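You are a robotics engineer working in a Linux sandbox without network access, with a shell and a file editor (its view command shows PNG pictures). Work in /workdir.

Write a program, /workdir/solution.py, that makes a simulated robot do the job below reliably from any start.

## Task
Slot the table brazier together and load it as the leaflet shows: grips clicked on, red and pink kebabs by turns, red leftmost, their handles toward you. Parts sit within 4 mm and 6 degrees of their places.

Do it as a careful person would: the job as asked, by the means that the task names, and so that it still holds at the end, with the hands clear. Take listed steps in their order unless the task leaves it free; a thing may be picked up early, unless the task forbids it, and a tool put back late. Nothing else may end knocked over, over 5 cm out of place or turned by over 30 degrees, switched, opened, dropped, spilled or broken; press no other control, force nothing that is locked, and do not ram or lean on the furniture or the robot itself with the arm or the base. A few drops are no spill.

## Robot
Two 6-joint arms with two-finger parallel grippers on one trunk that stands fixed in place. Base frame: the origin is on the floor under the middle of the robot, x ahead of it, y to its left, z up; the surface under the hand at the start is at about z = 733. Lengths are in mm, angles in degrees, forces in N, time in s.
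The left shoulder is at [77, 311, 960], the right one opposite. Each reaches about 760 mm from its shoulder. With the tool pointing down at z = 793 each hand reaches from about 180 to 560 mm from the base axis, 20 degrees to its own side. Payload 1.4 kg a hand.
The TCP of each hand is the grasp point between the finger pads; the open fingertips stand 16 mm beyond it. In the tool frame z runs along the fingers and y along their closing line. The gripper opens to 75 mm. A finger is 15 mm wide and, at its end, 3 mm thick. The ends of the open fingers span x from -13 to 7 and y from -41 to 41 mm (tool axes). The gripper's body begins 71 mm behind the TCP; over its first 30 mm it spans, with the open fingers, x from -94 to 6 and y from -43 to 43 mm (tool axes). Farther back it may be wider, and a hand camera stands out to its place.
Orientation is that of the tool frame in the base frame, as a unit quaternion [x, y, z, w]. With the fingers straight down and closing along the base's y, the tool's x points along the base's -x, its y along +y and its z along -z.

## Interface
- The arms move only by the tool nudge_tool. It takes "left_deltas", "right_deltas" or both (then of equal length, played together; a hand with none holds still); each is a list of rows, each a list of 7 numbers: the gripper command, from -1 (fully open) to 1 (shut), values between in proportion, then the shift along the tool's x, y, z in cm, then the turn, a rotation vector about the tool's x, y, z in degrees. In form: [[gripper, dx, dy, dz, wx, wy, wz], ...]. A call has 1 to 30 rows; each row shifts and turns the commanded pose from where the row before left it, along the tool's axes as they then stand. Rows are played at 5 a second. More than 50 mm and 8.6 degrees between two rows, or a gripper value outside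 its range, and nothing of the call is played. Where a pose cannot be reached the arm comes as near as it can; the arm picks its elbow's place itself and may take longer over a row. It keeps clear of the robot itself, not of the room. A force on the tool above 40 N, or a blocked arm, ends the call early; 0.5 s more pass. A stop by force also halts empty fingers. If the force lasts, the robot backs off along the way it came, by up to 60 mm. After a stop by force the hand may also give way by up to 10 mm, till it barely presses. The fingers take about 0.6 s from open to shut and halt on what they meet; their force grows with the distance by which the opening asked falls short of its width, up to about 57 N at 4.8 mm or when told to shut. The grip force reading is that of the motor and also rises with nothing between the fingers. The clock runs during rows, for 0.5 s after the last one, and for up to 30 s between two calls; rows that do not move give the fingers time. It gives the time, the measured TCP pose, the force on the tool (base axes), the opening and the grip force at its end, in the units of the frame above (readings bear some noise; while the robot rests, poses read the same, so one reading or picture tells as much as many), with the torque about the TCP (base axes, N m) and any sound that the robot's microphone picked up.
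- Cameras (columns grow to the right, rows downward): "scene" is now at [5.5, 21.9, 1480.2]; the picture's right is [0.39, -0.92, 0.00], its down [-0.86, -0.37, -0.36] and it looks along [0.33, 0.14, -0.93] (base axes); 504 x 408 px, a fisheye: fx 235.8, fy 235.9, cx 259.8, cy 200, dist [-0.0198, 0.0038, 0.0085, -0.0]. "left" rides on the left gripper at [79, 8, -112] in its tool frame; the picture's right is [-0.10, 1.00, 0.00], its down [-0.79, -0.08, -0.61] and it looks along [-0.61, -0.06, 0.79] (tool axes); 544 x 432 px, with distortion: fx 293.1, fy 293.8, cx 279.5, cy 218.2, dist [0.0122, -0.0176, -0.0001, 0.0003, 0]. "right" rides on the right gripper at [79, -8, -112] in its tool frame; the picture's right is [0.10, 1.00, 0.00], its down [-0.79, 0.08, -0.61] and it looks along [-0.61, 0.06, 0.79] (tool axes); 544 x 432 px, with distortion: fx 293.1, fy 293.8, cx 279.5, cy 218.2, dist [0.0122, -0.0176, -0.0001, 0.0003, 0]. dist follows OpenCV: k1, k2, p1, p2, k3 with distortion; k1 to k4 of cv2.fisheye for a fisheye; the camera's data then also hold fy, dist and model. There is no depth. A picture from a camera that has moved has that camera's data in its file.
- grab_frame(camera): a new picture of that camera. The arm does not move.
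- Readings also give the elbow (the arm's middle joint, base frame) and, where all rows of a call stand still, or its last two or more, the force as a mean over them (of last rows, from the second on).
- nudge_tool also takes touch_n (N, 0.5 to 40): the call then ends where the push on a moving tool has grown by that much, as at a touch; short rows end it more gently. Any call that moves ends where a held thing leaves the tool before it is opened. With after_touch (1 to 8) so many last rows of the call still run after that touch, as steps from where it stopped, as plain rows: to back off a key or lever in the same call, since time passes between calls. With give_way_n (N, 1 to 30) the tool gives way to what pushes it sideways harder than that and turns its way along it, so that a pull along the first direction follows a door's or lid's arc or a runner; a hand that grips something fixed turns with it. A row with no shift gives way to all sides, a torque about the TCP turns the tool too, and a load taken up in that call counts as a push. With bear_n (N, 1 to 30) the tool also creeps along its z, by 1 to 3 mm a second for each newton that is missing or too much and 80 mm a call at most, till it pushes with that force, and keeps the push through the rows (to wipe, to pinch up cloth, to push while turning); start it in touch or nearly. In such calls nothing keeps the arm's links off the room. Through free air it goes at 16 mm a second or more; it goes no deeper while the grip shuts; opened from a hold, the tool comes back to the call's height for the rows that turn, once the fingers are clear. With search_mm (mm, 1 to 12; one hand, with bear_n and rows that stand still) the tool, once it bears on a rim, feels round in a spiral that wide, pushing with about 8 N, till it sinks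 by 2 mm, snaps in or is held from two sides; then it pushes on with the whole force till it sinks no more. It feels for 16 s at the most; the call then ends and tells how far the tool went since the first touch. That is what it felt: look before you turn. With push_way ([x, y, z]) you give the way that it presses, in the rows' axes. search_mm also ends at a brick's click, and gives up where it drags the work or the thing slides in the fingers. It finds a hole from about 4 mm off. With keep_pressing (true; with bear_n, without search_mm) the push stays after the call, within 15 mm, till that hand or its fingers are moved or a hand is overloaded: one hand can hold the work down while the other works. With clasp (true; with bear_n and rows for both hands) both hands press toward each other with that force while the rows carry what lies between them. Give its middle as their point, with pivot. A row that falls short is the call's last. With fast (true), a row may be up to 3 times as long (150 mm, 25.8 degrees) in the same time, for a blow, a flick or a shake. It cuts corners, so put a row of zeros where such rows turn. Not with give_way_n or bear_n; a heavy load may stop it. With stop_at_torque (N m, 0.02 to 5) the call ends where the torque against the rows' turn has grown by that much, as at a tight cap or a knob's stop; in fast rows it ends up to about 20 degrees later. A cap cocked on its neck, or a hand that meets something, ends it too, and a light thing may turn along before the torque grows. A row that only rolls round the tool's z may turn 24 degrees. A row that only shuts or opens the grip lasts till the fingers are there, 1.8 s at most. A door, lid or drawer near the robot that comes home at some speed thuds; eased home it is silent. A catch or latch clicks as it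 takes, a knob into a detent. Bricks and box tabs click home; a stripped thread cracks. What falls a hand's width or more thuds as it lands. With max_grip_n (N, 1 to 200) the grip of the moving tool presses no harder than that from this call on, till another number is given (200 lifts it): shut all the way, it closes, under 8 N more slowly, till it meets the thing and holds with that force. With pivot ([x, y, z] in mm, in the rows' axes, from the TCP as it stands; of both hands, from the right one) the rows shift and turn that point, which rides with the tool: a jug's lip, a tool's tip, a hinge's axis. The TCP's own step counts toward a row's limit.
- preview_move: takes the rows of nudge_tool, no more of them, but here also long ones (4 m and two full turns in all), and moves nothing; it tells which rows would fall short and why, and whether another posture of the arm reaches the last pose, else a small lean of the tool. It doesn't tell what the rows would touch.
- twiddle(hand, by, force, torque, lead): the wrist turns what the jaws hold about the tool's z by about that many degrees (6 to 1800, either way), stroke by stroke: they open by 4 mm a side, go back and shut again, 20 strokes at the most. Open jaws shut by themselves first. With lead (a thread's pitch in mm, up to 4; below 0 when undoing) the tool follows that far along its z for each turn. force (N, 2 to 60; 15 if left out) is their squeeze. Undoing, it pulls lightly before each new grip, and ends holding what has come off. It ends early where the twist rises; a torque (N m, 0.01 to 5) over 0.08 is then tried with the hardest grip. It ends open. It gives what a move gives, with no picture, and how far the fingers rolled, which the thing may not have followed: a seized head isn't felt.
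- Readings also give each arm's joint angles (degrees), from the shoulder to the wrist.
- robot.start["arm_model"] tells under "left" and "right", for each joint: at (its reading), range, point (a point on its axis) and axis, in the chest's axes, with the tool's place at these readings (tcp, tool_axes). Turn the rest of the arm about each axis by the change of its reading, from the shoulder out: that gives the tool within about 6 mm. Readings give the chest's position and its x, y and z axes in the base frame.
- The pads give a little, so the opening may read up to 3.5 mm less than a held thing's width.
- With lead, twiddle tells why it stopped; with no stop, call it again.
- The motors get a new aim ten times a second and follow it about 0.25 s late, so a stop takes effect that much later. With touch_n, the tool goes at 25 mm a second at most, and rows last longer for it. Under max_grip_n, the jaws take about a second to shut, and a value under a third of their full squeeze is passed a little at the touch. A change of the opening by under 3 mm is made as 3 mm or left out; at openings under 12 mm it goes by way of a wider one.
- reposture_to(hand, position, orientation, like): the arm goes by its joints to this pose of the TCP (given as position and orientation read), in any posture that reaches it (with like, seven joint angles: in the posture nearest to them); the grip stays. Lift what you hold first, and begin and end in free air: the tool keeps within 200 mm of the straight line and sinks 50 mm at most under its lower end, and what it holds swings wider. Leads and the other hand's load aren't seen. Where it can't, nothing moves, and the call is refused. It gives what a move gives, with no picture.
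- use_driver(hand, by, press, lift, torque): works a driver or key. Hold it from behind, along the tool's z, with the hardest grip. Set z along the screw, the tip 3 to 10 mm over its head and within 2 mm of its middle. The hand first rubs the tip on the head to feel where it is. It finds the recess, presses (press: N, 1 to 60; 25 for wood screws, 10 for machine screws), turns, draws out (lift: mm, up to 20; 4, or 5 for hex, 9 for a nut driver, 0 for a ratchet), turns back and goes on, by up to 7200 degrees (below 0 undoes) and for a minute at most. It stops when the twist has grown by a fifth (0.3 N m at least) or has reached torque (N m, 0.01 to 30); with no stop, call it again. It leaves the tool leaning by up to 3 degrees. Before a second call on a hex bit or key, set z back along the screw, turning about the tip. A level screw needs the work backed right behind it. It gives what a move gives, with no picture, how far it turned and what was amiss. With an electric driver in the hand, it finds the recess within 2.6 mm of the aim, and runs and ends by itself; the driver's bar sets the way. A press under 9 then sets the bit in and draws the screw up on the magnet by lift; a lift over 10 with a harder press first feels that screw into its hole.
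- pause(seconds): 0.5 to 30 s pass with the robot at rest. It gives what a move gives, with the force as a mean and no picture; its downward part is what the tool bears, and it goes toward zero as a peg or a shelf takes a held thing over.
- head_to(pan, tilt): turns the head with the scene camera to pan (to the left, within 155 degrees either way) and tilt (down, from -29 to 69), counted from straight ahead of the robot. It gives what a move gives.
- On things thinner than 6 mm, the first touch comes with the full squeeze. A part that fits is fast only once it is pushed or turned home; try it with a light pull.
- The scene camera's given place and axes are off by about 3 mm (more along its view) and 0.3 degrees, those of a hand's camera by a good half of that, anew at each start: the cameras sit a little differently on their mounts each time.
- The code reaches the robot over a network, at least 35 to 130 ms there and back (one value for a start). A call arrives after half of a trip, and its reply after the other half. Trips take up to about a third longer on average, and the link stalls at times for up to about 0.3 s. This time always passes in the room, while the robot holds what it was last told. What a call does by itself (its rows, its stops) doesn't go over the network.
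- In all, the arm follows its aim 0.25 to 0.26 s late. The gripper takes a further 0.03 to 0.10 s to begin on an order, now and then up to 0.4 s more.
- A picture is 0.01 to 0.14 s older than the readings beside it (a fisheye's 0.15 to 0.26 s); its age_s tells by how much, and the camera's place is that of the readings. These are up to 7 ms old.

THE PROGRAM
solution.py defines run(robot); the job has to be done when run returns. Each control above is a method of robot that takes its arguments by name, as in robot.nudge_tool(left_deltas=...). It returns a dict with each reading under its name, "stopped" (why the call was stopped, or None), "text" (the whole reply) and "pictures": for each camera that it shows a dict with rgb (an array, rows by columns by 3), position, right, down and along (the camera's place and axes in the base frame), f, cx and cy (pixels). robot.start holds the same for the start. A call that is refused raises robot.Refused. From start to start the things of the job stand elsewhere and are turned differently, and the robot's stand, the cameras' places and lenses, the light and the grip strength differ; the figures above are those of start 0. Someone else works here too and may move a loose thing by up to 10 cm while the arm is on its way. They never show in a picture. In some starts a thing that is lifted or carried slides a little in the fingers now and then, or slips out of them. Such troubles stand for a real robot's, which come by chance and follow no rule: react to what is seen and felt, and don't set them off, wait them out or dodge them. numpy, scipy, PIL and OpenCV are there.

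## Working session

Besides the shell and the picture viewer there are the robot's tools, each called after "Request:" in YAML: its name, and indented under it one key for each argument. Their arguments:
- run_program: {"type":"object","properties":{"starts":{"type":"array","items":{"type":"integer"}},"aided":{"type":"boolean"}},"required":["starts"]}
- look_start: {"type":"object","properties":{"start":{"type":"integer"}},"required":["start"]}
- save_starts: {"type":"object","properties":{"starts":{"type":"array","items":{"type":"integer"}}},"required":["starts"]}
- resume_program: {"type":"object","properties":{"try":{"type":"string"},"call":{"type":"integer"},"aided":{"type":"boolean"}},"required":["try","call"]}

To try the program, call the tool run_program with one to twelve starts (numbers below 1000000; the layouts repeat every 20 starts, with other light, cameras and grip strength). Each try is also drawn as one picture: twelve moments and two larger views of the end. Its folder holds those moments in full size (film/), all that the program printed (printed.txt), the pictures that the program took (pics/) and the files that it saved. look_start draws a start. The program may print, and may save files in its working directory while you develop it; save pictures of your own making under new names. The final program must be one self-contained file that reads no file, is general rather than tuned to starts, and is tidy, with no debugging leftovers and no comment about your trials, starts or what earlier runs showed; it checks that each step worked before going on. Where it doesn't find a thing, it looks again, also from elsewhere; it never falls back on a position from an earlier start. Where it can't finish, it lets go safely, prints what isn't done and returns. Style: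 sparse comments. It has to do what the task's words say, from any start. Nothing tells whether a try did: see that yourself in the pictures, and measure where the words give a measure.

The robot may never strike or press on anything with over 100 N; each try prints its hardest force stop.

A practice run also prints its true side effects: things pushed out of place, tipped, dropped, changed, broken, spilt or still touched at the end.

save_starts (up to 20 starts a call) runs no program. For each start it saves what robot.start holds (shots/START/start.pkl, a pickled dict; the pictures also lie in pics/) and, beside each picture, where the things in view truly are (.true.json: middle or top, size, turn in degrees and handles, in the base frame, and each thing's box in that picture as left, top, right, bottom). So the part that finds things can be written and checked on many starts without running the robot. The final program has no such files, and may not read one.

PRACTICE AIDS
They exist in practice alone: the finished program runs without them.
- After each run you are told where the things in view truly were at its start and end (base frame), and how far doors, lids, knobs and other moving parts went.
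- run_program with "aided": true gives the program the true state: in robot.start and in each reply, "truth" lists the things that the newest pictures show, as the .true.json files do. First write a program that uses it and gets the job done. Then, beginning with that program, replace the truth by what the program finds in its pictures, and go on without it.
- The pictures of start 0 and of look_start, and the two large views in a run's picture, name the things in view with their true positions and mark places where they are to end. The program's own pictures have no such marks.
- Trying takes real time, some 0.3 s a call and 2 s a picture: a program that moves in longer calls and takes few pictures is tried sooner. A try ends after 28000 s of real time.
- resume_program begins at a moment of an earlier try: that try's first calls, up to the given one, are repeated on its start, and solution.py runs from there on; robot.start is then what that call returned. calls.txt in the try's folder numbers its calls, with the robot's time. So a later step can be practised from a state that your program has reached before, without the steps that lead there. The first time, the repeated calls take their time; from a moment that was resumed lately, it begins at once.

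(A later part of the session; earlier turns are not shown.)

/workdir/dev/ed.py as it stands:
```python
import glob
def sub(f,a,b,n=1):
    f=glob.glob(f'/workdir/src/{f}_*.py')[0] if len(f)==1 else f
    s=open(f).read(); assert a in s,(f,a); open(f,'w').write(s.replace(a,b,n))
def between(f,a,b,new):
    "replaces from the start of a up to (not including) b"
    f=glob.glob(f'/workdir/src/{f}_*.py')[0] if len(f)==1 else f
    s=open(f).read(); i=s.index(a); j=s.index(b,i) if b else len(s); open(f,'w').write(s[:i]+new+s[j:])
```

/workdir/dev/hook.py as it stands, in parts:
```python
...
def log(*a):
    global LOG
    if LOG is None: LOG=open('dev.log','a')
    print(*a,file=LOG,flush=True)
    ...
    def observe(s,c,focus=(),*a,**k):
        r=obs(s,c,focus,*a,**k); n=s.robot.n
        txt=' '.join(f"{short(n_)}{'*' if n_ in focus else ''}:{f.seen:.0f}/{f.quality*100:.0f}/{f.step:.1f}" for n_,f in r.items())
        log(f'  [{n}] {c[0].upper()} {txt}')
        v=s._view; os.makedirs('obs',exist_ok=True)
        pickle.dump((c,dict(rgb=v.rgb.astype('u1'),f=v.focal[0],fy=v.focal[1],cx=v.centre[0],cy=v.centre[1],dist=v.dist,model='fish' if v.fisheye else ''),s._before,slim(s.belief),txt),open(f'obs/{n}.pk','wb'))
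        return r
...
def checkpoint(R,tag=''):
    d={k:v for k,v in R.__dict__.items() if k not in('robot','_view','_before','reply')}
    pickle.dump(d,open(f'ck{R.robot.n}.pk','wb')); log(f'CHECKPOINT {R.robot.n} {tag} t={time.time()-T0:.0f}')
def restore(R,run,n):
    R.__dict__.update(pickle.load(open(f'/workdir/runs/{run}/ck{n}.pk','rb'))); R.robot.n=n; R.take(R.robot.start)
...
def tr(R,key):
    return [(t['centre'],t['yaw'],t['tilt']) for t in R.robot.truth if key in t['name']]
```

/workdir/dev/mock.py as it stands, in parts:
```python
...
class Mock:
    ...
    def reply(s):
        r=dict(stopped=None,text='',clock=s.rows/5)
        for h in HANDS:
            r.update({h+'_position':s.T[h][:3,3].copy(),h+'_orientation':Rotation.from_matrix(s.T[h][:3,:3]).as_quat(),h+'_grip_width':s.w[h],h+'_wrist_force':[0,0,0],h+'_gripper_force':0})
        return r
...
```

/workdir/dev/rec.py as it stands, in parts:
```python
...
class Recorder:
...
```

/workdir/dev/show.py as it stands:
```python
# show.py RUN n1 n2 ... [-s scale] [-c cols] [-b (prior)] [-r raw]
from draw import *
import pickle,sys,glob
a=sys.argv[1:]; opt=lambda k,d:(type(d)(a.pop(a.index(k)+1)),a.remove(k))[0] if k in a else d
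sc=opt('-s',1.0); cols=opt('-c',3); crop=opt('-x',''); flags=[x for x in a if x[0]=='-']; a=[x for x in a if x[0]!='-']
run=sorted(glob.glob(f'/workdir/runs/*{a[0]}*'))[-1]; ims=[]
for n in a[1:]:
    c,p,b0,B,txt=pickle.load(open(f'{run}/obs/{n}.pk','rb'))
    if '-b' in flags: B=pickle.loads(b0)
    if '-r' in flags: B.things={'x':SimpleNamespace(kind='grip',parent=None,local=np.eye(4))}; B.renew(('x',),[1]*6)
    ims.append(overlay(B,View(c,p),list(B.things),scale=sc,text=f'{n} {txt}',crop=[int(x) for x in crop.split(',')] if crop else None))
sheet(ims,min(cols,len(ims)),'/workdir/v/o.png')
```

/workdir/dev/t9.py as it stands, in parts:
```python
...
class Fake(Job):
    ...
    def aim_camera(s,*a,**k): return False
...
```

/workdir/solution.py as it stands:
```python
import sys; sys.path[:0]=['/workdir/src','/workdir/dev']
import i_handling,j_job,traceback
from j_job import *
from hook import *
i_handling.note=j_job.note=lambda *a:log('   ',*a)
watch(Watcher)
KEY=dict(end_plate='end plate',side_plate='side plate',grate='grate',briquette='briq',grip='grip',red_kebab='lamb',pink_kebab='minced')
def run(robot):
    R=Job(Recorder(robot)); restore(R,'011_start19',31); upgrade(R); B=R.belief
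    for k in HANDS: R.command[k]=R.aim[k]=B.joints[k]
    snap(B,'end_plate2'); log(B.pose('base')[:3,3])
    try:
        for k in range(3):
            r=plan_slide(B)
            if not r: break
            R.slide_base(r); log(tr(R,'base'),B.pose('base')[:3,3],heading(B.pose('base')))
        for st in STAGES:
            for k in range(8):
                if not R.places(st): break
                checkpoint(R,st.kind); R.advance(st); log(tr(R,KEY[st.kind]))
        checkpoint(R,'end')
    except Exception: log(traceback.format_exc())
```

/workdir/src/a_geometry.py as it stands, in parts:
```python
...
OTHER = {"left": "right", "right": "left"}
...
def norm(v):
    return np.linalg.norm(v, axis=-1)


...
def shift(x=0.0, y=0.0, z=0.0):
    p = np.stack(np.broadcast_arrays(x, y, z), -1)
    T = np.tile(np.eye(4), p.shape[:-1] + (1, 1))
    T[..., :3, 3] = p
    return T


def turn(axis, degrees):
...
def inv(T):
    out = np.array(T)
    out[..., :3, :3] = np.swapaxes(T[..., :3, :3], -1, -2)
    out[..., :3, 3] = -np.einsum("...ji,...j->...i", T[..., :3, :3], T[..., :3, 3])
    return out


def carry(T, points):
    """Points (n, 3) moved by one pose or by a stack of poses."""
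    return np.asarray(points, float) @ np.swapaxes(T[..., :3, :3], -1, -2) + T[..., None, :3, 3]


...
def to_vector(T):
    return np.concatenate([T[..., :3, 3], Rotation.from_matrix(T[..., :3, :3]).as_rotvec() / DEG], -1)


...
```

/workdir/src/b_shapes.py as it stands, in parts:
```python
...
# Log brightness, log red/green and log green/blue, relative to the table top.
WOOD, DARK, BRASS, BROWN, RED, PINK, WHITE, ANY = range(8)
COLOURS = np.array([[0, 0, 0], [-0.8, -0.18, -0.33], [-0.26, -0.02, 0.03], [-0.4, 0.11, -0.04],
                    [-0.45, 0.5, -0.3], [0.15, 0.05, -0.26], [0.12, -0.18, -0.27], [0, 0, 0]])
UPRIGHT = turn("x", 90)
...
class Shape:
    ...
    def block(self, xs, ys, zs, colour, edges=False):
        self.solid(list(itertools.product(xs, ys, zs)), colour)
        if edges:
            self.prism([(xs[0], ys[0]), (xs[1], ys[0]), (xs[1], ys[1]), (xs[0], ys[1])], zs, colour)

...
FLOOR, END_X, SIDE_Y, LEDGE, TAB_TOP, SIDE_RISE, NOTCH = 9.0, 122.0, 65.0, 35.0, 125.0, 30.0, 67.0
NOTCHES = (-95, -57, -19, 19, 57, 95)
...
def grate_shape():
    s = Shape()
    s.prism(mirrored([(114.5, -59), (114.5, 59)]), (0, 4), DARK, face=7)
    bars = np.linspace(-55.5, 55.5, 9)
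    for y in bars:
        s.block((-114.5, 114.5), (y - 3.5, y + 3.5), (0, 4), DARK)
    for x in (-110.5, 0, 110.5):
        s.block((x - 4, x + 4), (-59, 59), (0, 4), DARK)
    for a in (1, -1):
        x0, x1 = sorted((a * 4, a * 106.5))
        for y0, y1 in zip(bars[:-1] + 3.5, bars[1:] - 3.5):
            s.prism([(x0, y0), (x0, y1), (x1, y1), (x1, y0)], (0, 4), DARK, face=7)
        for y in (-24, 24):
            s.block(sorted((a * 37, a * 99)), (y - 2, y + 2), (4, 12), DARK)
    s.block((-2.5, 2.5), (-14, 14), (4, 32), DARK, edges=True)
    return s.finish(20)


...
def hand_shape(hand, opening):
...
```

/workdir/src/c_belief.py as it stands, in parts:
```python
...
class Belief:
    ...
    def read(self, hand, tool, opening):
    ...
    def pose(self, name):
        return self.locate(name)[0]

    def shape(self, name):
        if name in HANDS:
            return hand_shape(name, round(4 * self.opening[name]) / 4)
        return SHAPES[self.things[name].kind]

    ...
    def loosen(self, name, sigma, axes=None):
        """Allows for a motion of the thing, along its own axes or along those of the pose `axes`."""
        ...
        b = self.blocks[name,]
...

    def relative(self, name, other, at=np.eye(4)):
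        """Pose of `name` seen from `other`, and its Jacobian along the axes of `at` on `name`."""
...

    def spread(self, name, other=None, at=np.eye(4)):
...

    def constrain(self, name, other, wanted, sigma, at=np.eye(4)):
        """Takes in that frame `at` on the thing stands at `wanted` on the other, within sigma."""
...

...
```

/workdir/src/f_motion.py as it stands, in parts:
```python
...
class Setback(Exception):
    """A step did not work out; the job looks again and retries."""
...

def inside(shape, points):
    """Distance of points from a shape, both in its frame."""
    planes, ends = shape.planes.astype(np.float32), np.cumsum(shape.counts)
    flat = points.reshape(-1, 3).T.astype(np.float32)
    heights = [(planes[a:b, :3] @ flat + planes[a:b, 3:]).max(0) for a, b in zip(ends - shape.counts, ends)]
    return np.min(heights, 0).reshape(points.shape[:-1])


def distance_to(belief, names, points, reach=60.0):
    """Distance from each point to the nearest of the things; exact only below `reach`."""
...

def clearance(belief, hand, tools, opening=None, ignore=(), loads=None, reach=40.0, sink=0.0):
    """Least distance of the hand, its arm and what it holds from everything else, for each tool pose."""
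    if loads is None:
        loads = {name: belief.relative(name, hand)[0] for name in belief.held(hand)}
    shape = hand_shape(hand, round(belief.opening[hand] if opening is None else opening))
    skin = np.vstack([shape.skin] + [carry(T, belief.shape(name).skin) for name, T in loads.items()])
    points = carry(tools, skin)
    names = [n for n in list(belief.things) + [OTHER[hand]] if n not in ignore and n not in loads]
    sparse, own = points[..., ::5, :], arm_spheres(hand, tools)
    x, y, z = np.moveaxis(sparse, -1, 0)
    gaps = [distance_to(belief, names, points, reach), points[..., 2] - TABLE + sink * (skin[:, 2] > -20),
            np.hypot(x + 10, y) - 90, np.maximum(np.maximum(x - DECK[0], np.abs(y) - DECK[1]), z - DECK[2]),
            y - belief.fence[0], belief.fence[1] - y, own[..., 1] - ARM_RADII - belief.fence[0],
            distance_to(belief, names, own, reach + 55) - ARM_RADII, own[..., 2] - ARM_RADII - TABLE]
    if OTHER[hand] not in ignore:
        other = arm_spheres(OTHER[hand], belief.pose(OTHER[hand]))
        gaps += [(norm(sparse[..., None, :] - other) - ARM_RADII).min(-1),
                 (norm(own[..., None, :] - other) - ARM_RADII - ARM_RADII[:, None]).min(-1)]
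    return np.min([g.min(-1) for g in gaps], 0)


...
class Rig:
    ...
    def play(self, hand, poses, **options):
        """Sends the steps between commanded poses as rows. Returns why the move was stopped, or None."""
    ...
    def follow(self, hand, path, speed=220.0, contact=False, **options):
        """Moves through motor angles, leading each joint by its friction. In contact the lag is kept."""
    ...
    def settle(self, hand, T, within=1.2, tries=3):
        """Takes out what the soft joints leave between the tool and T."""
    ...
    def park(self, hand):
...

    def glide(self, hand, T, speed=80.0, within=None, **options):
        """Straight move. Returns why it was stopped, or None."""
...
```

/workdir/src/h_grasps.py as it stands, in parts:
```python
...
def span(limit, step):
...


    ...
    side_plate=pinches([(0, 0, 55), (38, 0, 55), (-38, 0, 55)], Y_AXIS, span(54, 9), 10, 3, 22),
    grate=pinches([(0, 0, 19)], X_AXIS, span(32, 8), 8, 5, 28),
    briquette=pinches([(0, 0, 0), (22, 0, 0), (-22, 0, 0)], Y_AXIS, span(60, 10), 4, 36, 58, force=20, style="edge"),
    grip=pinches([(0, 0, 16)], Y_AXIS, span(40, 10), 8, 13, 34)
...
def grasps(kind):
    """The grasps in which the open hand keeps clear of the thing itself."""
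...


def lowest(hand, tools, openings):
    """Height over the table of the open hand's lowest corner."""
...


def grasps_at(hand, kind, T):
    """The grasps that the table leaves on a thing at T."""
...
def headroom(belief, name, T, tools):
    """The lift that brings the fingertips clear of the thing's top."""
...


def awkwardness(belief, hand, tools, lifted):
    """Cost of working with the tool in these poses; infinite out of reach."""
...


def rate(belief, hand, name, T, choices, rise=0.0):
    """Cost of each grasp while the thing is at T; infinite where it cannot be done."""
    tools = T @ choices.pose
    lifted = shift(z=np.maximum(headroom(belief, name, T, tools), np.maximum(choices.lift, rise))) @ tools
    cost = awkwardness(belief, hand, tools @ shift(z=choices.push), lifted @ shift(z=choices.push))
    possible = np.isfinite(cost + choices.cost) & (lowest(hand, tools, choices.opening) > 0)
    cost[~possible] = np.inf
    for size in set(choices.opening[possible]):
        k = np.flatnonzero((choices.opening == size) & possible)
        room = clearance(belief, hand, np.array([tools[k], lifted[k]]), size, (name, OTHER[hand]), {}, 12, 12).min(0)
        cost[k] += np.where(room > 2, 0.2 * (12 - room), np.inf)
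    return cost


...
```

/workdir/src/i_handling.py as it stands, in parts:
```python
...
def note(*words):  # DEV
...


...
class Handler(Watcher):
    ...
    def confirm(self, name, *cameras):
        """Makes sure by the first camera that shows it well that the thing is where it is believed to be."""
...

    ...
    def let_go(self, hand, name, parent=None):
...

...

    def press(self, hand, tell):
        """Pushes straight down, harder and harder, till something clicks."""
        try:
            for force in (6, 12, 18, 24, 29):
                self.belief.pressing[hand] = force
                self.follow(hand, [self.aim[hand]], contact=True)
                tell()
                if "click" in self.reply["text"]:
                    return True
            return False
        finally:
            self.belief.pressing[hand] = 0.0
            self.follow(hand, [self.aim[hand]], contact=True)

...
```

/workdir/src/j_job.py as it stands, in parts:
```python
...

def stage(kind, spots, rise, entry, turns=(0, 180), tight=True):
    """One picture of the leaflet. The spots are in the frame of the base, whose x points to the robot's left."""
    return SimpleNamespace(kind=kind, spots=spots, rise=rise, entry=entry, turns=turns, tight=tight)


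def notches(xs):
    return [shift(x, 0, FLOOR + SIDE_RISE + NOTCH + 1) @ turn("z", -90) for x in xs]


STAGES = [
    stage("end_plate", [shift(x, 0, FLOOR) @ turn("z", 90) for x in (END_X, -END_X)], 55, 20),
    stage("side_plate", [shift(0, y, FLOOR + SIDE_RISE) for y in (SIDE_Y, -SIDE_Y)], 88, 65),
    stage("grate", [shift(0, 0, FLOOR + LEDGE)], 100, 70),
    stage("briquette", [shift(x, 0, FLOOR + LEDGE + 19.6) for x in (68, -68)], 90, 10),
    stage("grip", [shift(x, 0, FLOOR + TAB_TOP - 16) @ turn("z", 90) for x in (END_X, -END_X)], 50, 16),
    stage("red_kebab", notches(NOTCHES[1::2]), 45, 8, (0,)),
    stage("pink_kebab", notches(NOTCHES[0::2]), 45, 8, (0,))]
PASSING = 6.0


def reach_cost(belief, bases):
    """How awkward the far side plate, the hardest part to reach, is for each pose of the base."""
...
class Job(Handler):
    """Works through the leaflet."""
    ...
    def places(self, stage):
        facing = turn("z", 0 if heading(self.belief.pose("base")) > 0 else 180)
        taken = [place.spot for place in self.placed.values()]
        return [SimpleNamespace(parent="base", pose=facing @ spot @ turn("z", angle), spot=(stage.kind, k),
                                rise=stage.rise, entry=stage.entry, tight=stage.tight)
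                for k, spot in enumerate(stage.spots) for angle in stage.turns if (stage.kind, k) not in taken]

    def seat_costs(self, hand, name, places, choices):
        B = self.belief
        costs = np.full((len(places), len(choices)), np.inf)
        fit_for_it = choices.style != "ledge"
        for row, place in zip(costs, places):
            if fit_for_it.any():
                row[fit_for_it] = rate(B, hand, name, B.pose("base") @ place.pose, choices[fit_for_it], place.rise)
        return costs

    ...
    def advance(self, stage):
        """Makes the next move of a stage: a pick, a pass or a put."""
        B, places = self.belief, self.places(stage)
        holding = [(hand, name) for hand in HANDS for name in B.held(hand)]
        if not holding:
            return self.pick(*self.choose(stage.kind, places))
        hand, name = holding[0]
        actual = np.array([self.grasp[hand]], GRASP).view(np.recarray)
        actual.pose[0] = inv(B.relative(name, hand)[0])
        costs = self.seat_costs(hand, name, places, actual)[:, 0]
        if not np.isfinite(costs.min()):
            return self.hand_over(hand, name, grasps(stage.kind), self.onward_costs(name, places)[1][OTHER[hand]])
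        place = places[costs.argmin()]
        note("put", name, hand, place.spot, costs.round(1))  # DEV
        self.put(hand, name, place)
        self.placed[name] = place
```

```bash
cd /workdir/dev; python3 show.py 020 147 150 158 159 173 181 -s 1.15 -c 3
```

```text
(no output)
```

View /workdir/v/o.png

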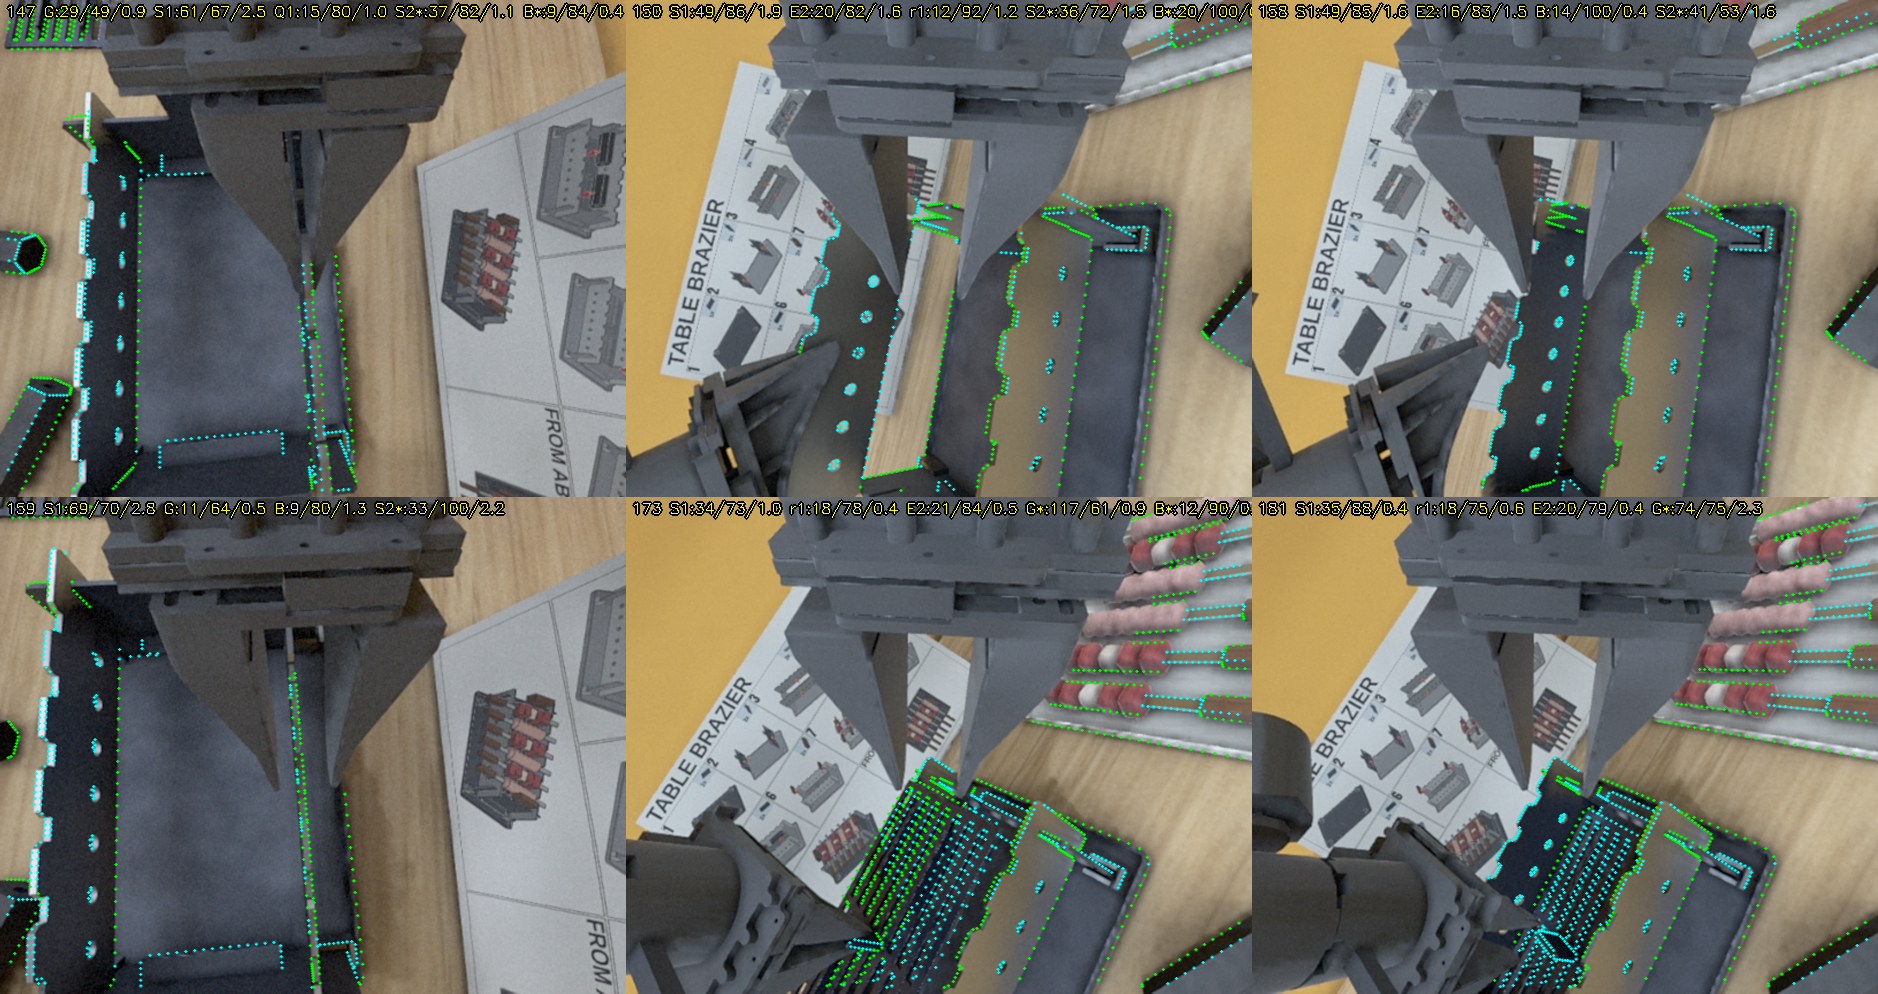

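```bash
cd /workdir/dev; python3 - <<'E'
from ed import *
s=open('/workdir/src/b_shapes.py').read()
s=s.replace("WOOD, DARK, BRASS, BROWN, RED, PINK, WHITE, ANY = range(8)","WOOD, DARK, BROWN, RED, PINK, WHITE, ANY = range(7)")
s=s.replace('''COLOURS = np.array([[0, 0, 0], [-0.8, -0.18, -0.33], [-0.26, -0.02, 0.03], [-0.4, 0.11, -0.04],
                    [-0.45, 0.5, -0.3], [0.15, 0.05, -0.26], [0.12, -0.18, -0.27], [0, 0, 0]])''','''COLOURS = np.array([[0, 0, 0], [-0.8, -0.18, -0.33], [-0.4, 0.11, -0.04], [-0.45, 0.5, -0.3], [0.15, 0.05, -0.26],
                    [0.12, -0.18, -0.27], [0, 0, 0]])''')
s=s.replace("BRASS","ANY").replace("s.block((-2.5, 2.5), (-14, 14)","s.block((-3, 3), (-14, 14)")
open('/workdir/src/b_shapes.py','w').write(s)
sub('h','span(32, 8), 8, 5, 28)','span(32, 8), 8, 6, 28)')
sub('h','span(60, 10), 4, 36, 58','span(60, 10), 3, 36, 56')
sub('h','def rate(belief, hand, name, T, choices, rise=0.0):','def rate(belief, hand, name, T, choices, rise=0.0, least=2.0):')
sub('h','np.where(room > 2,','np.where(room > least,')
between('i','    def press(self',None,'''    def press(self, hand):
        """Pushes straight down, harder and harder, till something clicks."""
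        try:
            for force in (6, 12, 18, 24, 29):
                self.belief.pressing[hand] = force
                self.follow(hand, [self.aim[hand]], contact=True)
                note("press", force, to_vector(self.belief.pose(hand)), self.lag(hand), self.reply[hand + "_wrist_force"], self.reply["text"][-150:])  # DEV
                if "click" in self.reply["text"]:
                    return True
            return False
        finally:
            self.belief.pressing[hand] = 0.0
            self.follow(hand, [self.aim[hand]], contact=True)

    def misfit(self, name, place):
        return to_vector(inv(place.pose) @ self.belief.relative(name, "base")[0])

    def put(self, hand, name, place):
        """Lowers the held thing into its place and lets go."""
        B, helper, stage = self.belief, OTHER[hand], place.stage
        focus = [name, "base"]

        def over(height):
            return shift(z=height) @ B.pose("base") @ place.pose @ inv(B.relative(name, hand)[0])

        def sink(height):
            self.glide(hand, over(height), 40, contact=True)
            note("down", height, self.misfit(name, place), self.lag(hand))  # DEV
            return self.misfit(name, place)[2] < max(height, stage.snap) + 4.5

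        self.park(helper)
        self.go(hand, over(stage.rise))
        self.observe(hand, focus)
        self.settle(hand, over(stage.rise), 3)
        cameras = [hand]
        B.loosen(name, [0.7, 0.2, 0.7, 0.2, 0.7, 0.2], B.pose(hand))
        mouth = carry(B.pose("base") @ place.pose, [(0, 0, stage.entry)])
        if self.aim_camera(helper, mouth, focus, B.relative(name, "base")[1], (190, 320), 45):
            cameras.insert(0, helper)
        for attempt in range(4):
            self.glide(hand, over(stage.entry + 8), 60, within=2)
            note("blind", self.misfit(name, place))  # DEV
            for camera in cameras:
                self.observe(camera, focus)
            note("mouth", self.misfit(name, place), B.spread(name, "base"))  # DEV
            self.settle(hand, over(stage.entry + 8))
            if stage.entry > 10 and not sink(stage.entry - 10):
                continue
            if stage.play[1] > 2:
                self.glide(hand, over(8), 50, within=1)
            if sink(-3) and (not stage.snap or self.press(hand) or True):
                break
        else:
            self.glide(hand, over(stage.rise))
            raise Setback(f"the {name} does not go in")
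        self.let_go(hand, name, "base")
        B.loosen(name, [1, 1, 2, 2, 2, 1])
        B.constrain(name, "base", place.pose, stage.play)
        self.glide(hand, shift(z=max(headroom(B, name, B.pose(name), B.pose(hand)) + 10, stage.rise / 2)) @ B.pose(hand), 70)
        self.confirm(name, *cameras, "scene")
        note("placed", self.misfit(name, place))  # DEV
''')
between('j','def stage(','def notches','''def stage(kind, spots, rise, entry, play, turns=(0, 180), snap=0.0):
    """One picture of the leaflet. The spots are in the frame of the base, whose x points to the robot's left.
    A part comes in from `rise` above its spot, meets its guides at `entry` and is left with some `play`."""
    return SimpleNamespace(**locals())


''')
between('j','STAGES = [','PASSING','''STAGES = [
    stage("end_plate", [shift(x, 0, FLOOR) @ turn("z", 90) for x in (END_X, -END_X)], 55, 20,
          (0.6, 0.5, 0.6, 1, 0.2, 0.3)),
    stage("side_plate", [shift(0, y, FLOOR + SIDE_RISE) for y in (SIDE_Y, -SIDE_Y)], 88, 65,
          (0.7, 0.7, 0.6, 1, 0.2, 0.3)),
    stage("grate", [shift(0, 0, FLOOR + LEDGE)], 100, 70, (9, 9, 0.6, 0.2, 0.2, 9)),
    stage("briquette", [shift(x, 0, FLOOR + LEDGE + 19.6) for x in (68, -68)], 90, 8, (9, 9, 0.7, 2, 0.5, 9)),
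    stage("grip", [shift(x, 0, FLOOR + TAB_TOP - 16) @ turn("z", 90) for x in (END_X, -END_X)], 50, 16,
          (1, 1, 1, 2, 1, 1), snap=5),
    stage("red_kebab", notches(NOTCHES[1::2]), 45, 8, (9, 1, 0.7, 3, 0.5, 0.7), (0,)),
    stage("pink_kebab", notches(NOTCHES[0::2]), 45, 8, (9, 1, 0.7, 3, 0.5, 0.7), (0,))]
''')
between('j','        return [SimpleNamespace(parent="base"','                for k, spot','''        return [SimpleNamespace(stage=stage, pose=facing @ spot @ turn("z", angle), spot=(stage.kind, k))
''')
sub('j','def seat_costs(self, hand, name, places, choices):','def seat_costs(self, hand, name, places, choices, least=2.0):')
sub('j','choices[fit_for_it], place.rise)','choices[fit_for_it],\n                                       place.stage.rise, least)')
sub('j','self.seat_costs(hand, name, places, actual)','self.seat_costs(hand, name, places, actual, -1.5)')
E
cd ..; python3 - <<'E'
s=open('solution.py').read()
a=s.index("def run"); 
s=s[:a]+'''def run(robot):
    R=Job(Recorder(robot)); restore(R,'020_start19',192); B=R.belief
    try:
        for st in STAGES:
            for k in range(8):
                if not R.places(st): break
                checkpoint(R,st.kind); R.advance(st); log(tr(R,KEY[st.kind]))
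        checkpoint(R,'end')
    except Exception: log(traceback.format_exc())
'''
open('solution.py','w').write(s)
E
```

```text
(no output)
```

Request:
resume_program:
  try: "020_start19"
  call: 192
  aided: true

```text
start 19: the program ran to its end; ended at 380 s after 13 calls; force stops 0; side effects: none; picture: runs/021_start19/film.png
truly, at the start (base frame, mm): brazier base middle [527.0, 58.0, 747.0], turned -93.0 degrees; brazier end plate middle [550.0, 380.0, 801.0], turned -90.0 degrees; notched side plate middle [440.0, 380.0, 776.0], turned -90.0 degrees; brazier end plate middle [688.0, 409.0, 744.0], turned -76.0 degrees; notched side plate middle [495.0, 380.0, 776.0], turned -90.0 degrees; coal grate middle [319.0, 430.0, 749.0], turned -88.0 degrees; charcoal briquette middle [360.0, -56.0, 749.0], turned 69.0 degrees; charcoal briquette middle [299.0, 97.0, 749.0], turned 174.0 degrees; lamb cube kebab middle [504.0, -218.0, 751.0], turned -84.0 degrees; minced kebab middle [514.0, -312.0, 751.0], turned -84.0 degrees; lamb cube kebab middle [509.0, -265.0, 751.0], turned -84.0 degrees; minced kebab middle [528.0, -452.0, 751.0], turned -84.0 degrees; lamb cube kebab middle [523.0, -405.0, 751.0], turned -84.0 degrees; minced kebab middle [519.0, -358.0, 751.0], turned -84.0 degrees; wooden carrying grip middle [308.0, -206.0, 739.0], turned 64.0 degrees; wooden carrying grip middle [273.0, -313.0, 746.0], turned -94.0 degrees
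truly, at the end (base frame, mm): brazier base middle [511.0, 59.0, 747.0], turned -84.0 degrees; brazier end plate middle [499.0, 180.0, 803.0], turned -174.0 degrees; notched side plate middle [447.0, 52.0, 808.0], turned 96.0 degrees; brazier end plate middle [524.0, -63.0, 803.0], turned 6.0 degrees; notched side plate middle [576.0, 65.0, 808.0], turned 96.0 degrees; coal grate middle [511.0, 60.0, 791.0], turned -84.0 degrees; charcoal briquette middle [360.0, -56.0, 749.0], turned 69.0 degrees; charcoal briquette middle [505.0, 126.0, 795.0], turned 96.0 degrees; lamb cube kebab middle [504.0, -218.0, 751.0], turned -84.0 degrees; minced kebab middle [514.0, -312.0, 751.0], turned -84.0 degrees; lamb cube kebab middle [509.0, -265.0, 751.0], turned -84.0 degrees; minced kebab middle [528.0, -452.0, 751.0], turned -84.0 degrees; lamb cube kebab middle [523.0, -405.0, 751.0], turned -84.0 degrees; minced kebab middle [519.0, -358.0, 751.0], turned -84.0 degrees; leaflet middle [804.0, -10.0, 866.0], turned -87.0 degrees
```

```bash
cd /workdir; cat runs/021_start19/dev.log | cut -c1-260; tail -5 runs/021_start19/printed.txt
```

```text
CHECKPOINT 192 briquette t=223
    put briquette2 left ('briquette', 0) [2.7 inf inf inf]
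  [194] L G:60/86/1.3 E1:35/99/1.5 Q1:18/95/0.8 Q2*:30/97/0.6 B*:4/30/0.1
    blind [-0.2 -0.3 16.1 -0.3  0.1  0. ]
  [197] R S1:33/75/1.3 E1:14/100/0.7 Q2*:6/96/0.9 B*:7/90/1.0
  [198] L E1:51/96/1.3 S2:50/88/1.7 S1:49/80/1.0 Q2*:14/97/1.0 B*:0/0/0.0
    mouth [-0.5 -0.3 16.8 -0.2  0.3 -0.2] [0.5 0.2 0.3 0.5 0.4 0.2]
    down -3 [-0.2 -0.3 -2.3 -0.2 -0.   0.1] [ 0.3 -0.2  0.8]
  [204] R S1:33/78/0.7 E1:15/96/0.3 Q2*:3/100/1.1
  [205] L G:103/87/1.5 E1:49/97/6.9 S1:51/86/2.5 Q2*:17/93/1.2
    placed [-0.9 -0.6 -0.9  0.4 -0.  -0.4]
[([360.0, -56.0, 749.0], 69.0, 0), ([505.0, 126.0, 795.0], 96.0, 0)]
CHECKPOINT 205 briquette t=252
Traceback (most recent call last):
  File "solution.py", line 14, in run
    checkpoint(R,st.kind); R.advance(st); log(tr(R,KEY[st.kind]))
                           ~~~~~~~~~^^^^
  File "/workdir/src/j_job.py", line 170, in advance
    return self.pick(*self.choose(stage.kind, places))
                      ~~~~~~~~~~~^^^^^^^^^^^^^^^^^^^^
  File "/workdir/src/j_job.py", line 161, in choose
    raise Setback(f"no way to take the {kind} to its place")
f_motion.Setback: no way to take the briquette to its place
```

```bash
cd /workdir/dev; cat > t12.py <<'E'
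from mock import *
from j_job import *
def load(run,n):
    R=Job(Mock(19)); R.__dict__.update(pickle.load(open(glob.glob(f'/workdir/runs/{run}*/ck{n}.pk')[0],'rb'))); return R
import glob
def why(B,h,name,T,G,rise=0,top=8):
    tools=T@G.pose; lifted=shift(z=np.maximum(headroom(B,name,T,tools),np.maximum(G.lift,rise)))@tools
    c=awkwardness(B,h,tools,lifted)+G.cost
    for k in np.argsort(c)[:top]:
        if np.isfinite(c[k]):
            pts=carry(np.array([tools[k],lifted[k]]),hand_shape(h,G.opening[k]).skin)
            d={n:distance_to(B,[n],pts).min().round(1) for n in B.things if n!=name}
            print(h,k,c[k].round(1),G.pose[k][:3,3],G.pose[k][:3,2],'low',lowest(h,tools[k:k+1],G.opening[k:k+1]),{n:float(v) for n,v in d.items() if v<9},clearance(B,h,np.array([tools[k],lifted[k]]),G.opening[k],(name,OTHER[h]),{},12,12))
if __name__=='__main__':
    R=load('021',205); B=R.belief; name='briquette1'
    for h in HANDS:
        why(B,h,name,B.pose(name),grasps_at(h,'briquette',B.pose(name)),top=3)
        for p in R.places(STAGES[3]): why(B,h,name,B.pose('base')@p.pose,grasps('briquette'),90,4)
E
python3 t12.py
```

```text
left 18 0.3 [ 2.3  0.  12.8] [-0.2  0.  -1. ] low [11.3] {} [12. 12.]
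left 19 0.4 [ 0.  0. 13.] [ 0.  0. -1.] low [12.4] {} [12. 12.]
left 17 0.4 [ 4.4  0.  12.2] [-0.3  0.  -0.9] low [10.4] {} [12. 12.]
left 15 1.4 [ 8.4  0.  10. ] [-0.6  0.  -0.8] low [57.4] {'grate': 0.800000011920929} [ 0.8 12. ]
left 42 1.8 [28.5  0.  11.3] [-0.5  0.  -0.9] low [57.9] {'end_plate1': 8.5, 'grate': 1.2999999523162842} [ 1.3 12. ]
left 14 1.8 [10.   0.   8.4] [-0.8  0.  -0.6] low [57.] {'grate': 0.6000000238418579, 'briquette2': -12.300000190734863} [-12.3  12. ]
left 41 1.8 [30.4  0.  10. ] [-0.6  0.  -0.8] low [57.3] {'end_plate1': -0.699999988079071, 'grate': 0.8999999761581421} [-0.7 12. ]
left 2 1.4 [-8.4  0.  10. ] [ 0.6  0.  -0.8] low [57.4] {'grate': 0.800000011920929} [ 0.8 12. ]
left 55 1.8 [-28.5   0.   11.3] [ 0.5  0.  -0.9] low [57.9] {'end_plate1': 8.5, 'grate': 1.2999999523162842} [ 1.3 12. ]
left 1 1.8 [-10.    0.    8.4] [ 0.8  0.  -0.6] low [57.] {'grate': 0.6000000238418579, 'briquette2': -12.300000190734863} [-12.3  12. ]
left 54 1.8 [-30.4   0.   10. ] [ 0.6  0.  -0.8] low [57.3] {'end_plate1': -0.699999988079071, 'grate': 0.8999999761581421} [-0.7 12. ]
right 6 0.2 [ 0.  0. 13.] [ 0.  0. -1.] low [12.4] {'side_plate1': 7.900000095367432} [7.9 8.2]
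right 5 0.2 [-2.3  0.  12.8] [ 0.2  0.  -1. ] low [11.3] {} [12. 12.]
right 7 0.4 [ 2.3  0.  12.8] [-0.2  0.  -1. ] low [11.5] {'side_plate1': 1.899999976158142} [1.9 2.7]
right 21 1.0 [-4.4  0.  12.2] [ 0.3  0.  -0.9] low [59.2] {'end_plate2': -0.0, 'grate': 2.5999999046325684} [-0. 12.]
right 22 1.1 [-6.5  0.  11.3] [ 0.5  0.  -0.9] low [58.5] {'end_plate2': 0.699999988079071, 'grate': 1.899999976158142} [ 0.7 12. ]
right 73 1.3 [-26.4   0.   12.2] [ 0.3  0.  -0.9] low [59.3] {'end_plate2': -1.5, 'grate': 2.700000047683716} [-1.5 12. ]
right 23 1.5 [-8.4  0.  10. ] [ 0.6  0.  -0.8] low [54.3] {'end_plate2': -0.30000001192092896, 'grate': 1.399999976158142} [-0.3 12. ]
right 8 1.0 [ 4.4  0.  12.2] [-0.3  0.  -0.9] low [59.2] {'end_plate2': -0.0, 'grate': 2.5999999046325684} [-0. 12.]
right 9 1.1 [ 6.5  0.  11.3] [-0.5  0.  -0.9] low [58.5] {'end_plate2': 0.699999988079071, 'grate': 1.899999976158142} [ 0.7 12. ]
right 34 1.3 [26.4  0.  12.2] [-0.3  0.  -0.9] low [59.3] {'end_plate2': -1.5, 'grate': 2.700000047683716} [-1.5 12. ]
right 10 1.5 [ 8.4  0.  10. ] [-0.6  0.  -0.8] low [54.3] {'end_plate2': -0.30000001192092896, 'grate': 1.399999976158142} [-0.3 12. ]
```

```bash
cd /workdir/dev; python3 - <<'E'
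from ed import *
between('f','def inside(','def clearance','''def inside(shape, points, reach=60.0):
    """Distance of points from a shape, both in its frame; exact only below `reach`."""
    flat = points.reshape(-1, 3).astype(np.float32)
    out = np.full(len(flat), reach, np.float32)
    near = np.flatnonzero(((flat > shape.corners.min(0) - reach) & (flat < shape.corners.max(0) + reach)).all(1))
    if len(near):
        planes, ends, flat = shape.planes.astype(np.float32), np.cumsum(shape.counts), flat[near].T
        heights = [(planes[a:b, :3] @ flat + planes[a:b, 3:]).max(0) for a, b in zip(ends - shape.counts, ends)]
        out[near] = np.minimum(np.min(heights, 0), reach)
    return out.reshape(points.shape[:-1])


def distance_to(belief, names, points, reach=60.0):
    flat = points.reshape(-1, 3).astype(np.float32)
    low, high, out = flat.min(0), flat.max(0), np.full(len(flat), reach, np.float32)
    for name in names:
        T, s = belief.pose(name), belief.shape(name)
        middle = carry(T, [s.middle])[0]
        if norm(middle - np.clip(middle, low, high)) < s.radius + reach:
            T = inv(T).astype(np.float32)
            out = np.minimum(out, inside(s, flat @ T[:3, :3].T + T[:3, 3], reach))
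    return out.reshape(points.shape[:-1])


''')
sub('f','''    if OTHER[hand] not in ignore:
        other''','''    if reach < 20:
        theirs = np.vstack([carry(belief.pose(name), belief.shape(name).skin) for name in names])
        theirs = theirs[norm(theirs[:, None] - tools[..., :3, 3].reshape(-1, 3)[::7]).min(1) < 200]
        gaps += [inside(shape, carry(inv(tools), theirs), reach)] * (len(theirs) > 0)
    if OTHER[hand] not in ignore:
        other''')
sub('h','span(60, 10), 3, 36, 56','span(60, 10), 3, 36, 62')
sub('j','places, actual, -1.5)','places, actual, -0.5)')
E
cd ..; sed -i "s/restore(R,'020_start19',192)/restore(R,'021_start19',205)/" solution.py; cd dev; python3 t12.py | tail -16;  python3 t9.py 19
```

```text
left 41 1.8 [30.4  0.  10. ] [-0.6  0.  -0.8] low [57.3] {'end_plate1': -0.699999988079071, 'side_plate1': 8.699999809265137, 'grate': 3.9000000953674316} [-0.7 12. ]
left 2 1.4 [-8.4  0.  10. ] [ 0.6  0.  -0.8] low [57.4] {'side_plate1': 8.600000381469727, 'grate': 3.700000047683716} [ 3.7 12. ]
left 55 1.8 [-28.5   0.   11.3] [ 0.5  0.  -0.9] low [57.9] {'end_plate1': 8.5, 'side_plate1': 8.699999809265137, 'grate': 3.9000000953674316} [ 3.9 12. ]
left 1 1.8 [-10.    0.    8.4] [ 0.8  0.  -0.6] low [56.9] {'side_plate1': 8.699999809265137, 'grate': 3.5999999046325684, 'briquette2': -12.300000190734863} [-12.3  12. ]
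left 54 1.8 [-30.4   0.   10. ] [ 0.6  0.  -0.8] low [57.3] {'end_plate1': -0.699999988079071, 'side_plate1': 8.699999809265137, 'grate': 3.9000000953674316} [-0.7 12. ]
right 6 0.2 [ 0.  0. 13.] [ 0.  0. -1.] low [12.4] {'side_plate1': 5.199999809265137} [5.2 8.2]
right 5 0.2 [-2.3  0.  12.8] [ 0.2  0.  -1. ] low [11.3] {} [ 9.7 12. ]
right 7 0.4 [ 2.3  0.  12.8] [-0.2  0.  -1. ] low [11.5] {'side_plate1': -0.699999988079071} [-0.7 -0. ]
right 21 1.0 [-4.4  0.  12.2] [ 0.3  0.  -0.9] low [59.2] {'side_plate1': 8.300000190734863, 'end_plate2': -1.100000023841858, 'grate': 3.5999999046325684} [-8.8 12. ]
right 22 1.1 [-6.5  0.  11.3] [ 0.5  0.  -0.9] low [58.5] {'side_plate1': 8.199999809265137, 'end_plate2': -0.10000000149011612, 'grate': 3.5999999046325684} [-7.9 12. ]
right 73 1.3 [-26.4   0.   12.2] [ 0.3  0.  -0.9] low [59.2] {'side_plate1': 8.300000190734863, 'end_plate2': -1.5, 'grate': 3.299999952316284} [-7.6 12. ]
right 23 1.5 [-8.4  0.  10. ] [ 0.6  0.  -0.8] low [54.3] {'side_plate1': 8.300000190734863, 'end_plate2': -0.4000000059604645, 'grate': 3.299999952316284} [-7.4 12. ]
right 8 1.0 [ 4.4  0.  12.2] [-0.3  0.  -0.9] low [59.2] {'side_plate1': 8.300000190734863, 'end_plate2': -1.100000023841858, 'grate': 3.5999999046325684} [-8.8 12. ]
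right 9 1.1 [ 6.5  0.  11.3] [-0.5  0.  -0.9] low [58.5] {'side_plate1': 8.199999809265137, 'end_plate2': -0.10000000149011612, 'grate': 3.5999999046325684} [-7.9 12. ]
right 34 1.3 [26.4  0.  12.2] [-0.3  0.  -0.9] low [59.2] {'side_plate1': 8.300000190734863, 'end_plate2': -1.5, 'grate': 3.299999952316284} [-7.6 12. ]
right 10 1.5 [ 8.4  0.  10. ] [-0.6  0.  -0.8] low [54.3] {'side_plate1': 8.300000190734863, 'end_plate2': -0.4000000059604645, 'grate': 3.299999952316284} [-7.4 12. ]
19 [511.5  65. ] L| L0 LR1 | L0 L1 | L0 | L0 L1 | R1 R0 | R0 R1 R2 | R0 R1 R2  calls 303 pics 81 14s
```

Request:
resume_program:
  try: "021_start19"
  call: 205
  aided: true

```text
start 19: the program ran to its end; ended at 468 s after 49 calls; force stops 0; side effects: mangal grip is still touched; picture: runs/022_start19/film.png
truly, at the start (base frame, mm): brazier base middle [527.0, 58.0, 747.0], turned -93.0 degrees; brazier end plate middle [550.0, 380.0, 801.0], turned -90.0 degrees; notched side plate middle [440.0, 380.0, 776.0], turned -90.0 degrees; brazier end plate middle [688.0, 409.0, 744.0], turned -76.0 degrees; notched side plate middle [495.0, 380.0, 776.0], turned -90.0 degrees; coal grate middle [319.0, 430.0, 749.0], turned -88.0 degrees; charcoal briquette middle [360.0, -56.0, 749.0], turned 69.0 degrees; charcoal briquette middle [299.0, 97.0, 749.0], turned 174.0 degrees; lamb cube kebab middle [504.0, -218.0, 751.0], turned -84.0 degrees; minced kebab middle [514.0, -312.0, 751.0], turned -84.0 degrees; lamb cube kebab middle [509.0, -265.0, 751.0], turned -84.0 degrees; minced kebab middle [528.0, -452.0, 751.0], turned -84.0 degrees; lamb cube kebab middle [523.0, -405.0, 751.0], turned -84.0 degrees; minced kebab middle [519.0, -358.0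, 751.0], turned -84.0 degrees; wooden carrying grip middle [308.0, -206.0, 739.0], turned 64.0 degrees; wooden carrying grip middle [273.0, -313.0, 746.0], turned -94.0 degrees
truly, at the end (base frame, mm): brazier base middle [511.0, 59.0, 747.0], turned -84.0 degrees; brazier end plate middle [499.0, 180.0, 803.0], turned -174.0 degrees; notched side plate middle [447.0, 52.0, 808.0], turned 96.0 degrees; brazier end plate middle [524.0, -63.0, 803.0], turned 6.0 degrees; notched side plate middle [576.0, 65.0, 808.0], turned 96.0 degrees; coal grate middle [511.0, 60.0, 791.0], turned -84.0 degrees; charcoal briquette middle [518.0, -9.0, 795.0], turned 96.0 degrees; charcoal briquette middle [505.0, 126.0, 795.0], turned 96.0 degrees; lamb cube kebab middle [504.0, -218.0, 751.0], turned -84.0 degrees; minced kebab middle [514.0, -312.0, 751.0], turned -84.0 degrees; lamb cube kebab middle [509.0, -265.0, 751.0], turned -84.0 degrees; minced kebab middle [528.0, -452.0, 751.0], turned -84.0 degrees; lamb cube kebab middle [523.0, -405.0, 751.0], turned -84.0 degrees; minced kebab middle [519.0, -358.0, 751.0], turned -84.0 degrees; wooden carrying grip middle [308.0, -206.0, 739.0], turned 64.0 degrees; wooden carrying grip middle [524.0, -62.0, 863.0], turned 6.0 degrees
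```

```bash
cd /workdir; cat runs/022_start19/dev.log | cut -c1-300; tail -5 runs/022_start19/printed.txt
```

```text
CHECKPOINT 205 briquette t=22
    choose ('right', 'briquette1') edge [ 13.6   0.   10.    0.  140.    0. ] 5.2
  [209] R B:17/84/1.9 S1:31/85/2.8 Q1*:28/80/1.9
    at grasp [-0.2  0.6  0.7]
    closed 35.1 [ 0.4 -0.8 -0.6  0.3  0.1  0.2]
  [214] R B:17/81/0.9 S1:37/78/3.5 Q1*:25/99/0.9
    in hand 35.1 [-0.5  0.  -0.3 -0.2 -0.1 -0.2]
[([360.0, -56.0, 789.0], 69.0, 0), ([505.0, 126.0, 795.0], 96.0, 0)]
CHECKPOINT 214 briquette t=35
    put briquette1 right ('briquette', 1) [3.4 inf]
  [216] R G:63/84/1.2 S2:52/78/3.0 S1:54/87/2.8 Q1*:27/98/0.5 B*:0/0/0.0
    blind [ 0.7 -1.1 17.4 -0.4 -0.2  0.1]
  [219] L S1:44/95/1.3 r1:10/70/0.7 r2:10/69/0.3 Q1*:17/93/0.6 B*:6/100/0.2
  [220] R E2:36/97/2.7 S2:35/75/1.2 S1:23/77/1.0 Q1*:0/0/0.0 B*:0/0/0.0
    mouth [ 1.2 -0.7 17.3 -0.4 -0.1  0.1] [0.5 0.3 0.4 0.5 0.5 0.2]
    down -3 [ 0.4  1.2 -2.4  0.3 -0.4  0.1] [-1.2  0.1  0.6]
  [229] L S1:44/91/0.9 E2:16/93/0.5 r1:10/70/0.4 Q1*:13/92/1.0
    placed [ 1.1  0.8 -0.7  0.1 -0.  -0.1]
[([518.0, -9.0, 795.0], 96.0, 0), ([505.0, 126.0, 795.0], 96.0, 0)]
CHECKPOINT 229 grip t=59
    choose ('right', 'grip2') flat [ -2.7   0.   23.5   0.  160.    0. ] 1.7
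  [234] R p2:20/80/0.3 r3:19/87/0.3 p3:14/86/0.3 g2*:18/95/0.9
    at grasp [-0.8  0.7 -1.1]
    closed 12.5 [-0.1  0.6 -1.   0.   0.2  0. ]
  [239] R p2:20/83/0.3 r3:19/80/0.4 p3:14/93/0.3 g2*:14/92/0.7
    in hand 12.5 [ 0.4 -0.  -1.  -0.   0.9 -0.1]
[([308.0, -206.0, 739.0], 64.0, 90), ([273.0, -314.0, 785.0], -94.0, 0)]
CHECKPOINT 239 grip t=74
    put grip2 right ('grip', 1) [inf inf inf  1.]
  [241] R G:81/85/3.2 S2:50/73/1.8 T:9/81/0.6 g2*:11/89/0.7 B*:5/86/0.4
    blind [-0.1 -0.7 25.9 -0.3  0.   0.3]
  [244] L E2:24/89/0.2 S1:40/86/0.7 r2:14/73/0.5 g2*:10/93/0.8 B*:7/91/0.8
  [245] R G:85/82/2.2 S2:45/73/2.4 T:9/84/0.3 g2*:11/98/0.6 B*:5/88/0.9
    mouth [ 0.3 -0.5 25.4 -0.2 -0.6  0.1] [0.4 0.3 0.3 0.4 0.4 0.4]
    down 6 [ 0.5  0.9  7.1  0.3 -0.2 -0.1] [0.3 0.9 1.2]
    down -3 [ 0.2  0.1 -1.6  0.3 -0.1 -0.2] [ 0.2 -0.   1.4]
    press 6 [521.2 -62.  872.7  -7.9 158.8   1.8] [-0.3  0.4  0.1] [-3.9, -2.5, 8.3]  [100.0, -140.0]
chest position: [0.1, -0.0, 960.0]
chest axes: [[1.0, 0.0, 0.0002], [0.0, 1.0, 0.0], [-0.0002, 0.0, 1.0]]
head pan, tilt: [0.1, 58.0]
    press 12 [521.2 -61.5 873.   -8.  158.7   1.9] [-1.1  0.5 -1.1] [-0.3, -0.3, 15.1]  [100.0, -140.0]
chest position: [0.0, -0.0, 960.0]
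chest axes: [[1.0, 0.0, 0.0002], [0.0, 1.0, 0.0], [-0.0002, 0.0, 1.0]]
head pan, tilt: [0.1, 58.0]
    press 18 [520.6 -61.8 872.9  -7.9 158.7   1.9] [-2.4 -0.1 -2.7] [-1.5, -1.7, 19.8] [100.0, -140.0]
chest position: [-0.1, -0.0, 960.0]
chest axes: [[1.0, 0.0, 0.0003], [0.0, 1.0, 0.0], [-0.0003, 0.0, 1.0]]
head pan, tilt: [0.1, 58.0]
    press 24 [519.3 -62.8 871.3  -8.1 159.1   1.7] [-4.4 -1.4 -5.7] [1.6, -0.3, 24.9]  -140.0]
chest position: [-0.2, -0.0, 960.0]
chest axes: [[1.0, 0.0, 0.0004], [0.0, 1.0, -0.0001], [-0.0004, 0.0001, 1.0]]
head pan, tilt: [0.1, 58.0]
    press 29 [519.  -62.4 869.4  -8.1 159.4   1.5] [-5.2 -1.2 -8.8] [2.0, 0.9, 26.7]  -140.0]
chest position: [-0.2, -0.0, 960.0]
chest axes: [[1.0, 0.0, 0.0004], [0.0, 1.0, -0.0001], [-0.0004, 0.0001, 1.0]]
head pan, tilt: [0.1, 58.0]
Traceback (most recent call last):
  File "solution.py", line 14, in run
    checkpoint(R,st.kind); R.advance(st); log(tr(R,KEY[st.kind]))
                           ~~~~~~~~~^^^^
  File "/workdir/src/j_job.py", line 179, in advance
    self.put(hand, name, place)
    ~~~~~~~~^^^^^^^^^^^^^^^^^^^
  File "/workdir/src/i_handling.py", line 196, in put
    if sink(-3) and (not stage.snap or self.press(hand) or True):
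                                       ~~~~~~~~~~^^^^^^
  File "/workdir/src/i_handling.py", line 158, in press
    self.follow(hand, [self.aim[hand]], contact=True)
    ~~~~~~~~~~~^^^^^^^^^^^^^^^^^^^^^^^^^^^^^^^^^^^^^^
  File "/workdir/src/f_motion.py", line 192, in follow
    stopped = self.play(hand, forward(hand, commands), **options)
  File "/workdir/src/f_motion.py", line 162, in play
    reply = self.take(self.robot.nudge_tool(**{hand + "_deltas": rows[k:k + 30]}, **options))
                      ~~~~~~~~~~~~~~~~~~~~~^^^^^^^^^^^^^^^^^^^^^^^^^^^^^^^^^^^^^^^^^^^^^^^^^
  File "/workdir/dev/rec.py", line 13, in g
    s.n+=1; r=f(**kw); s.dump(name,kw,r)
              ~^^^^^^
Refused: row 1 steps farther than a row can; nothing moved
```

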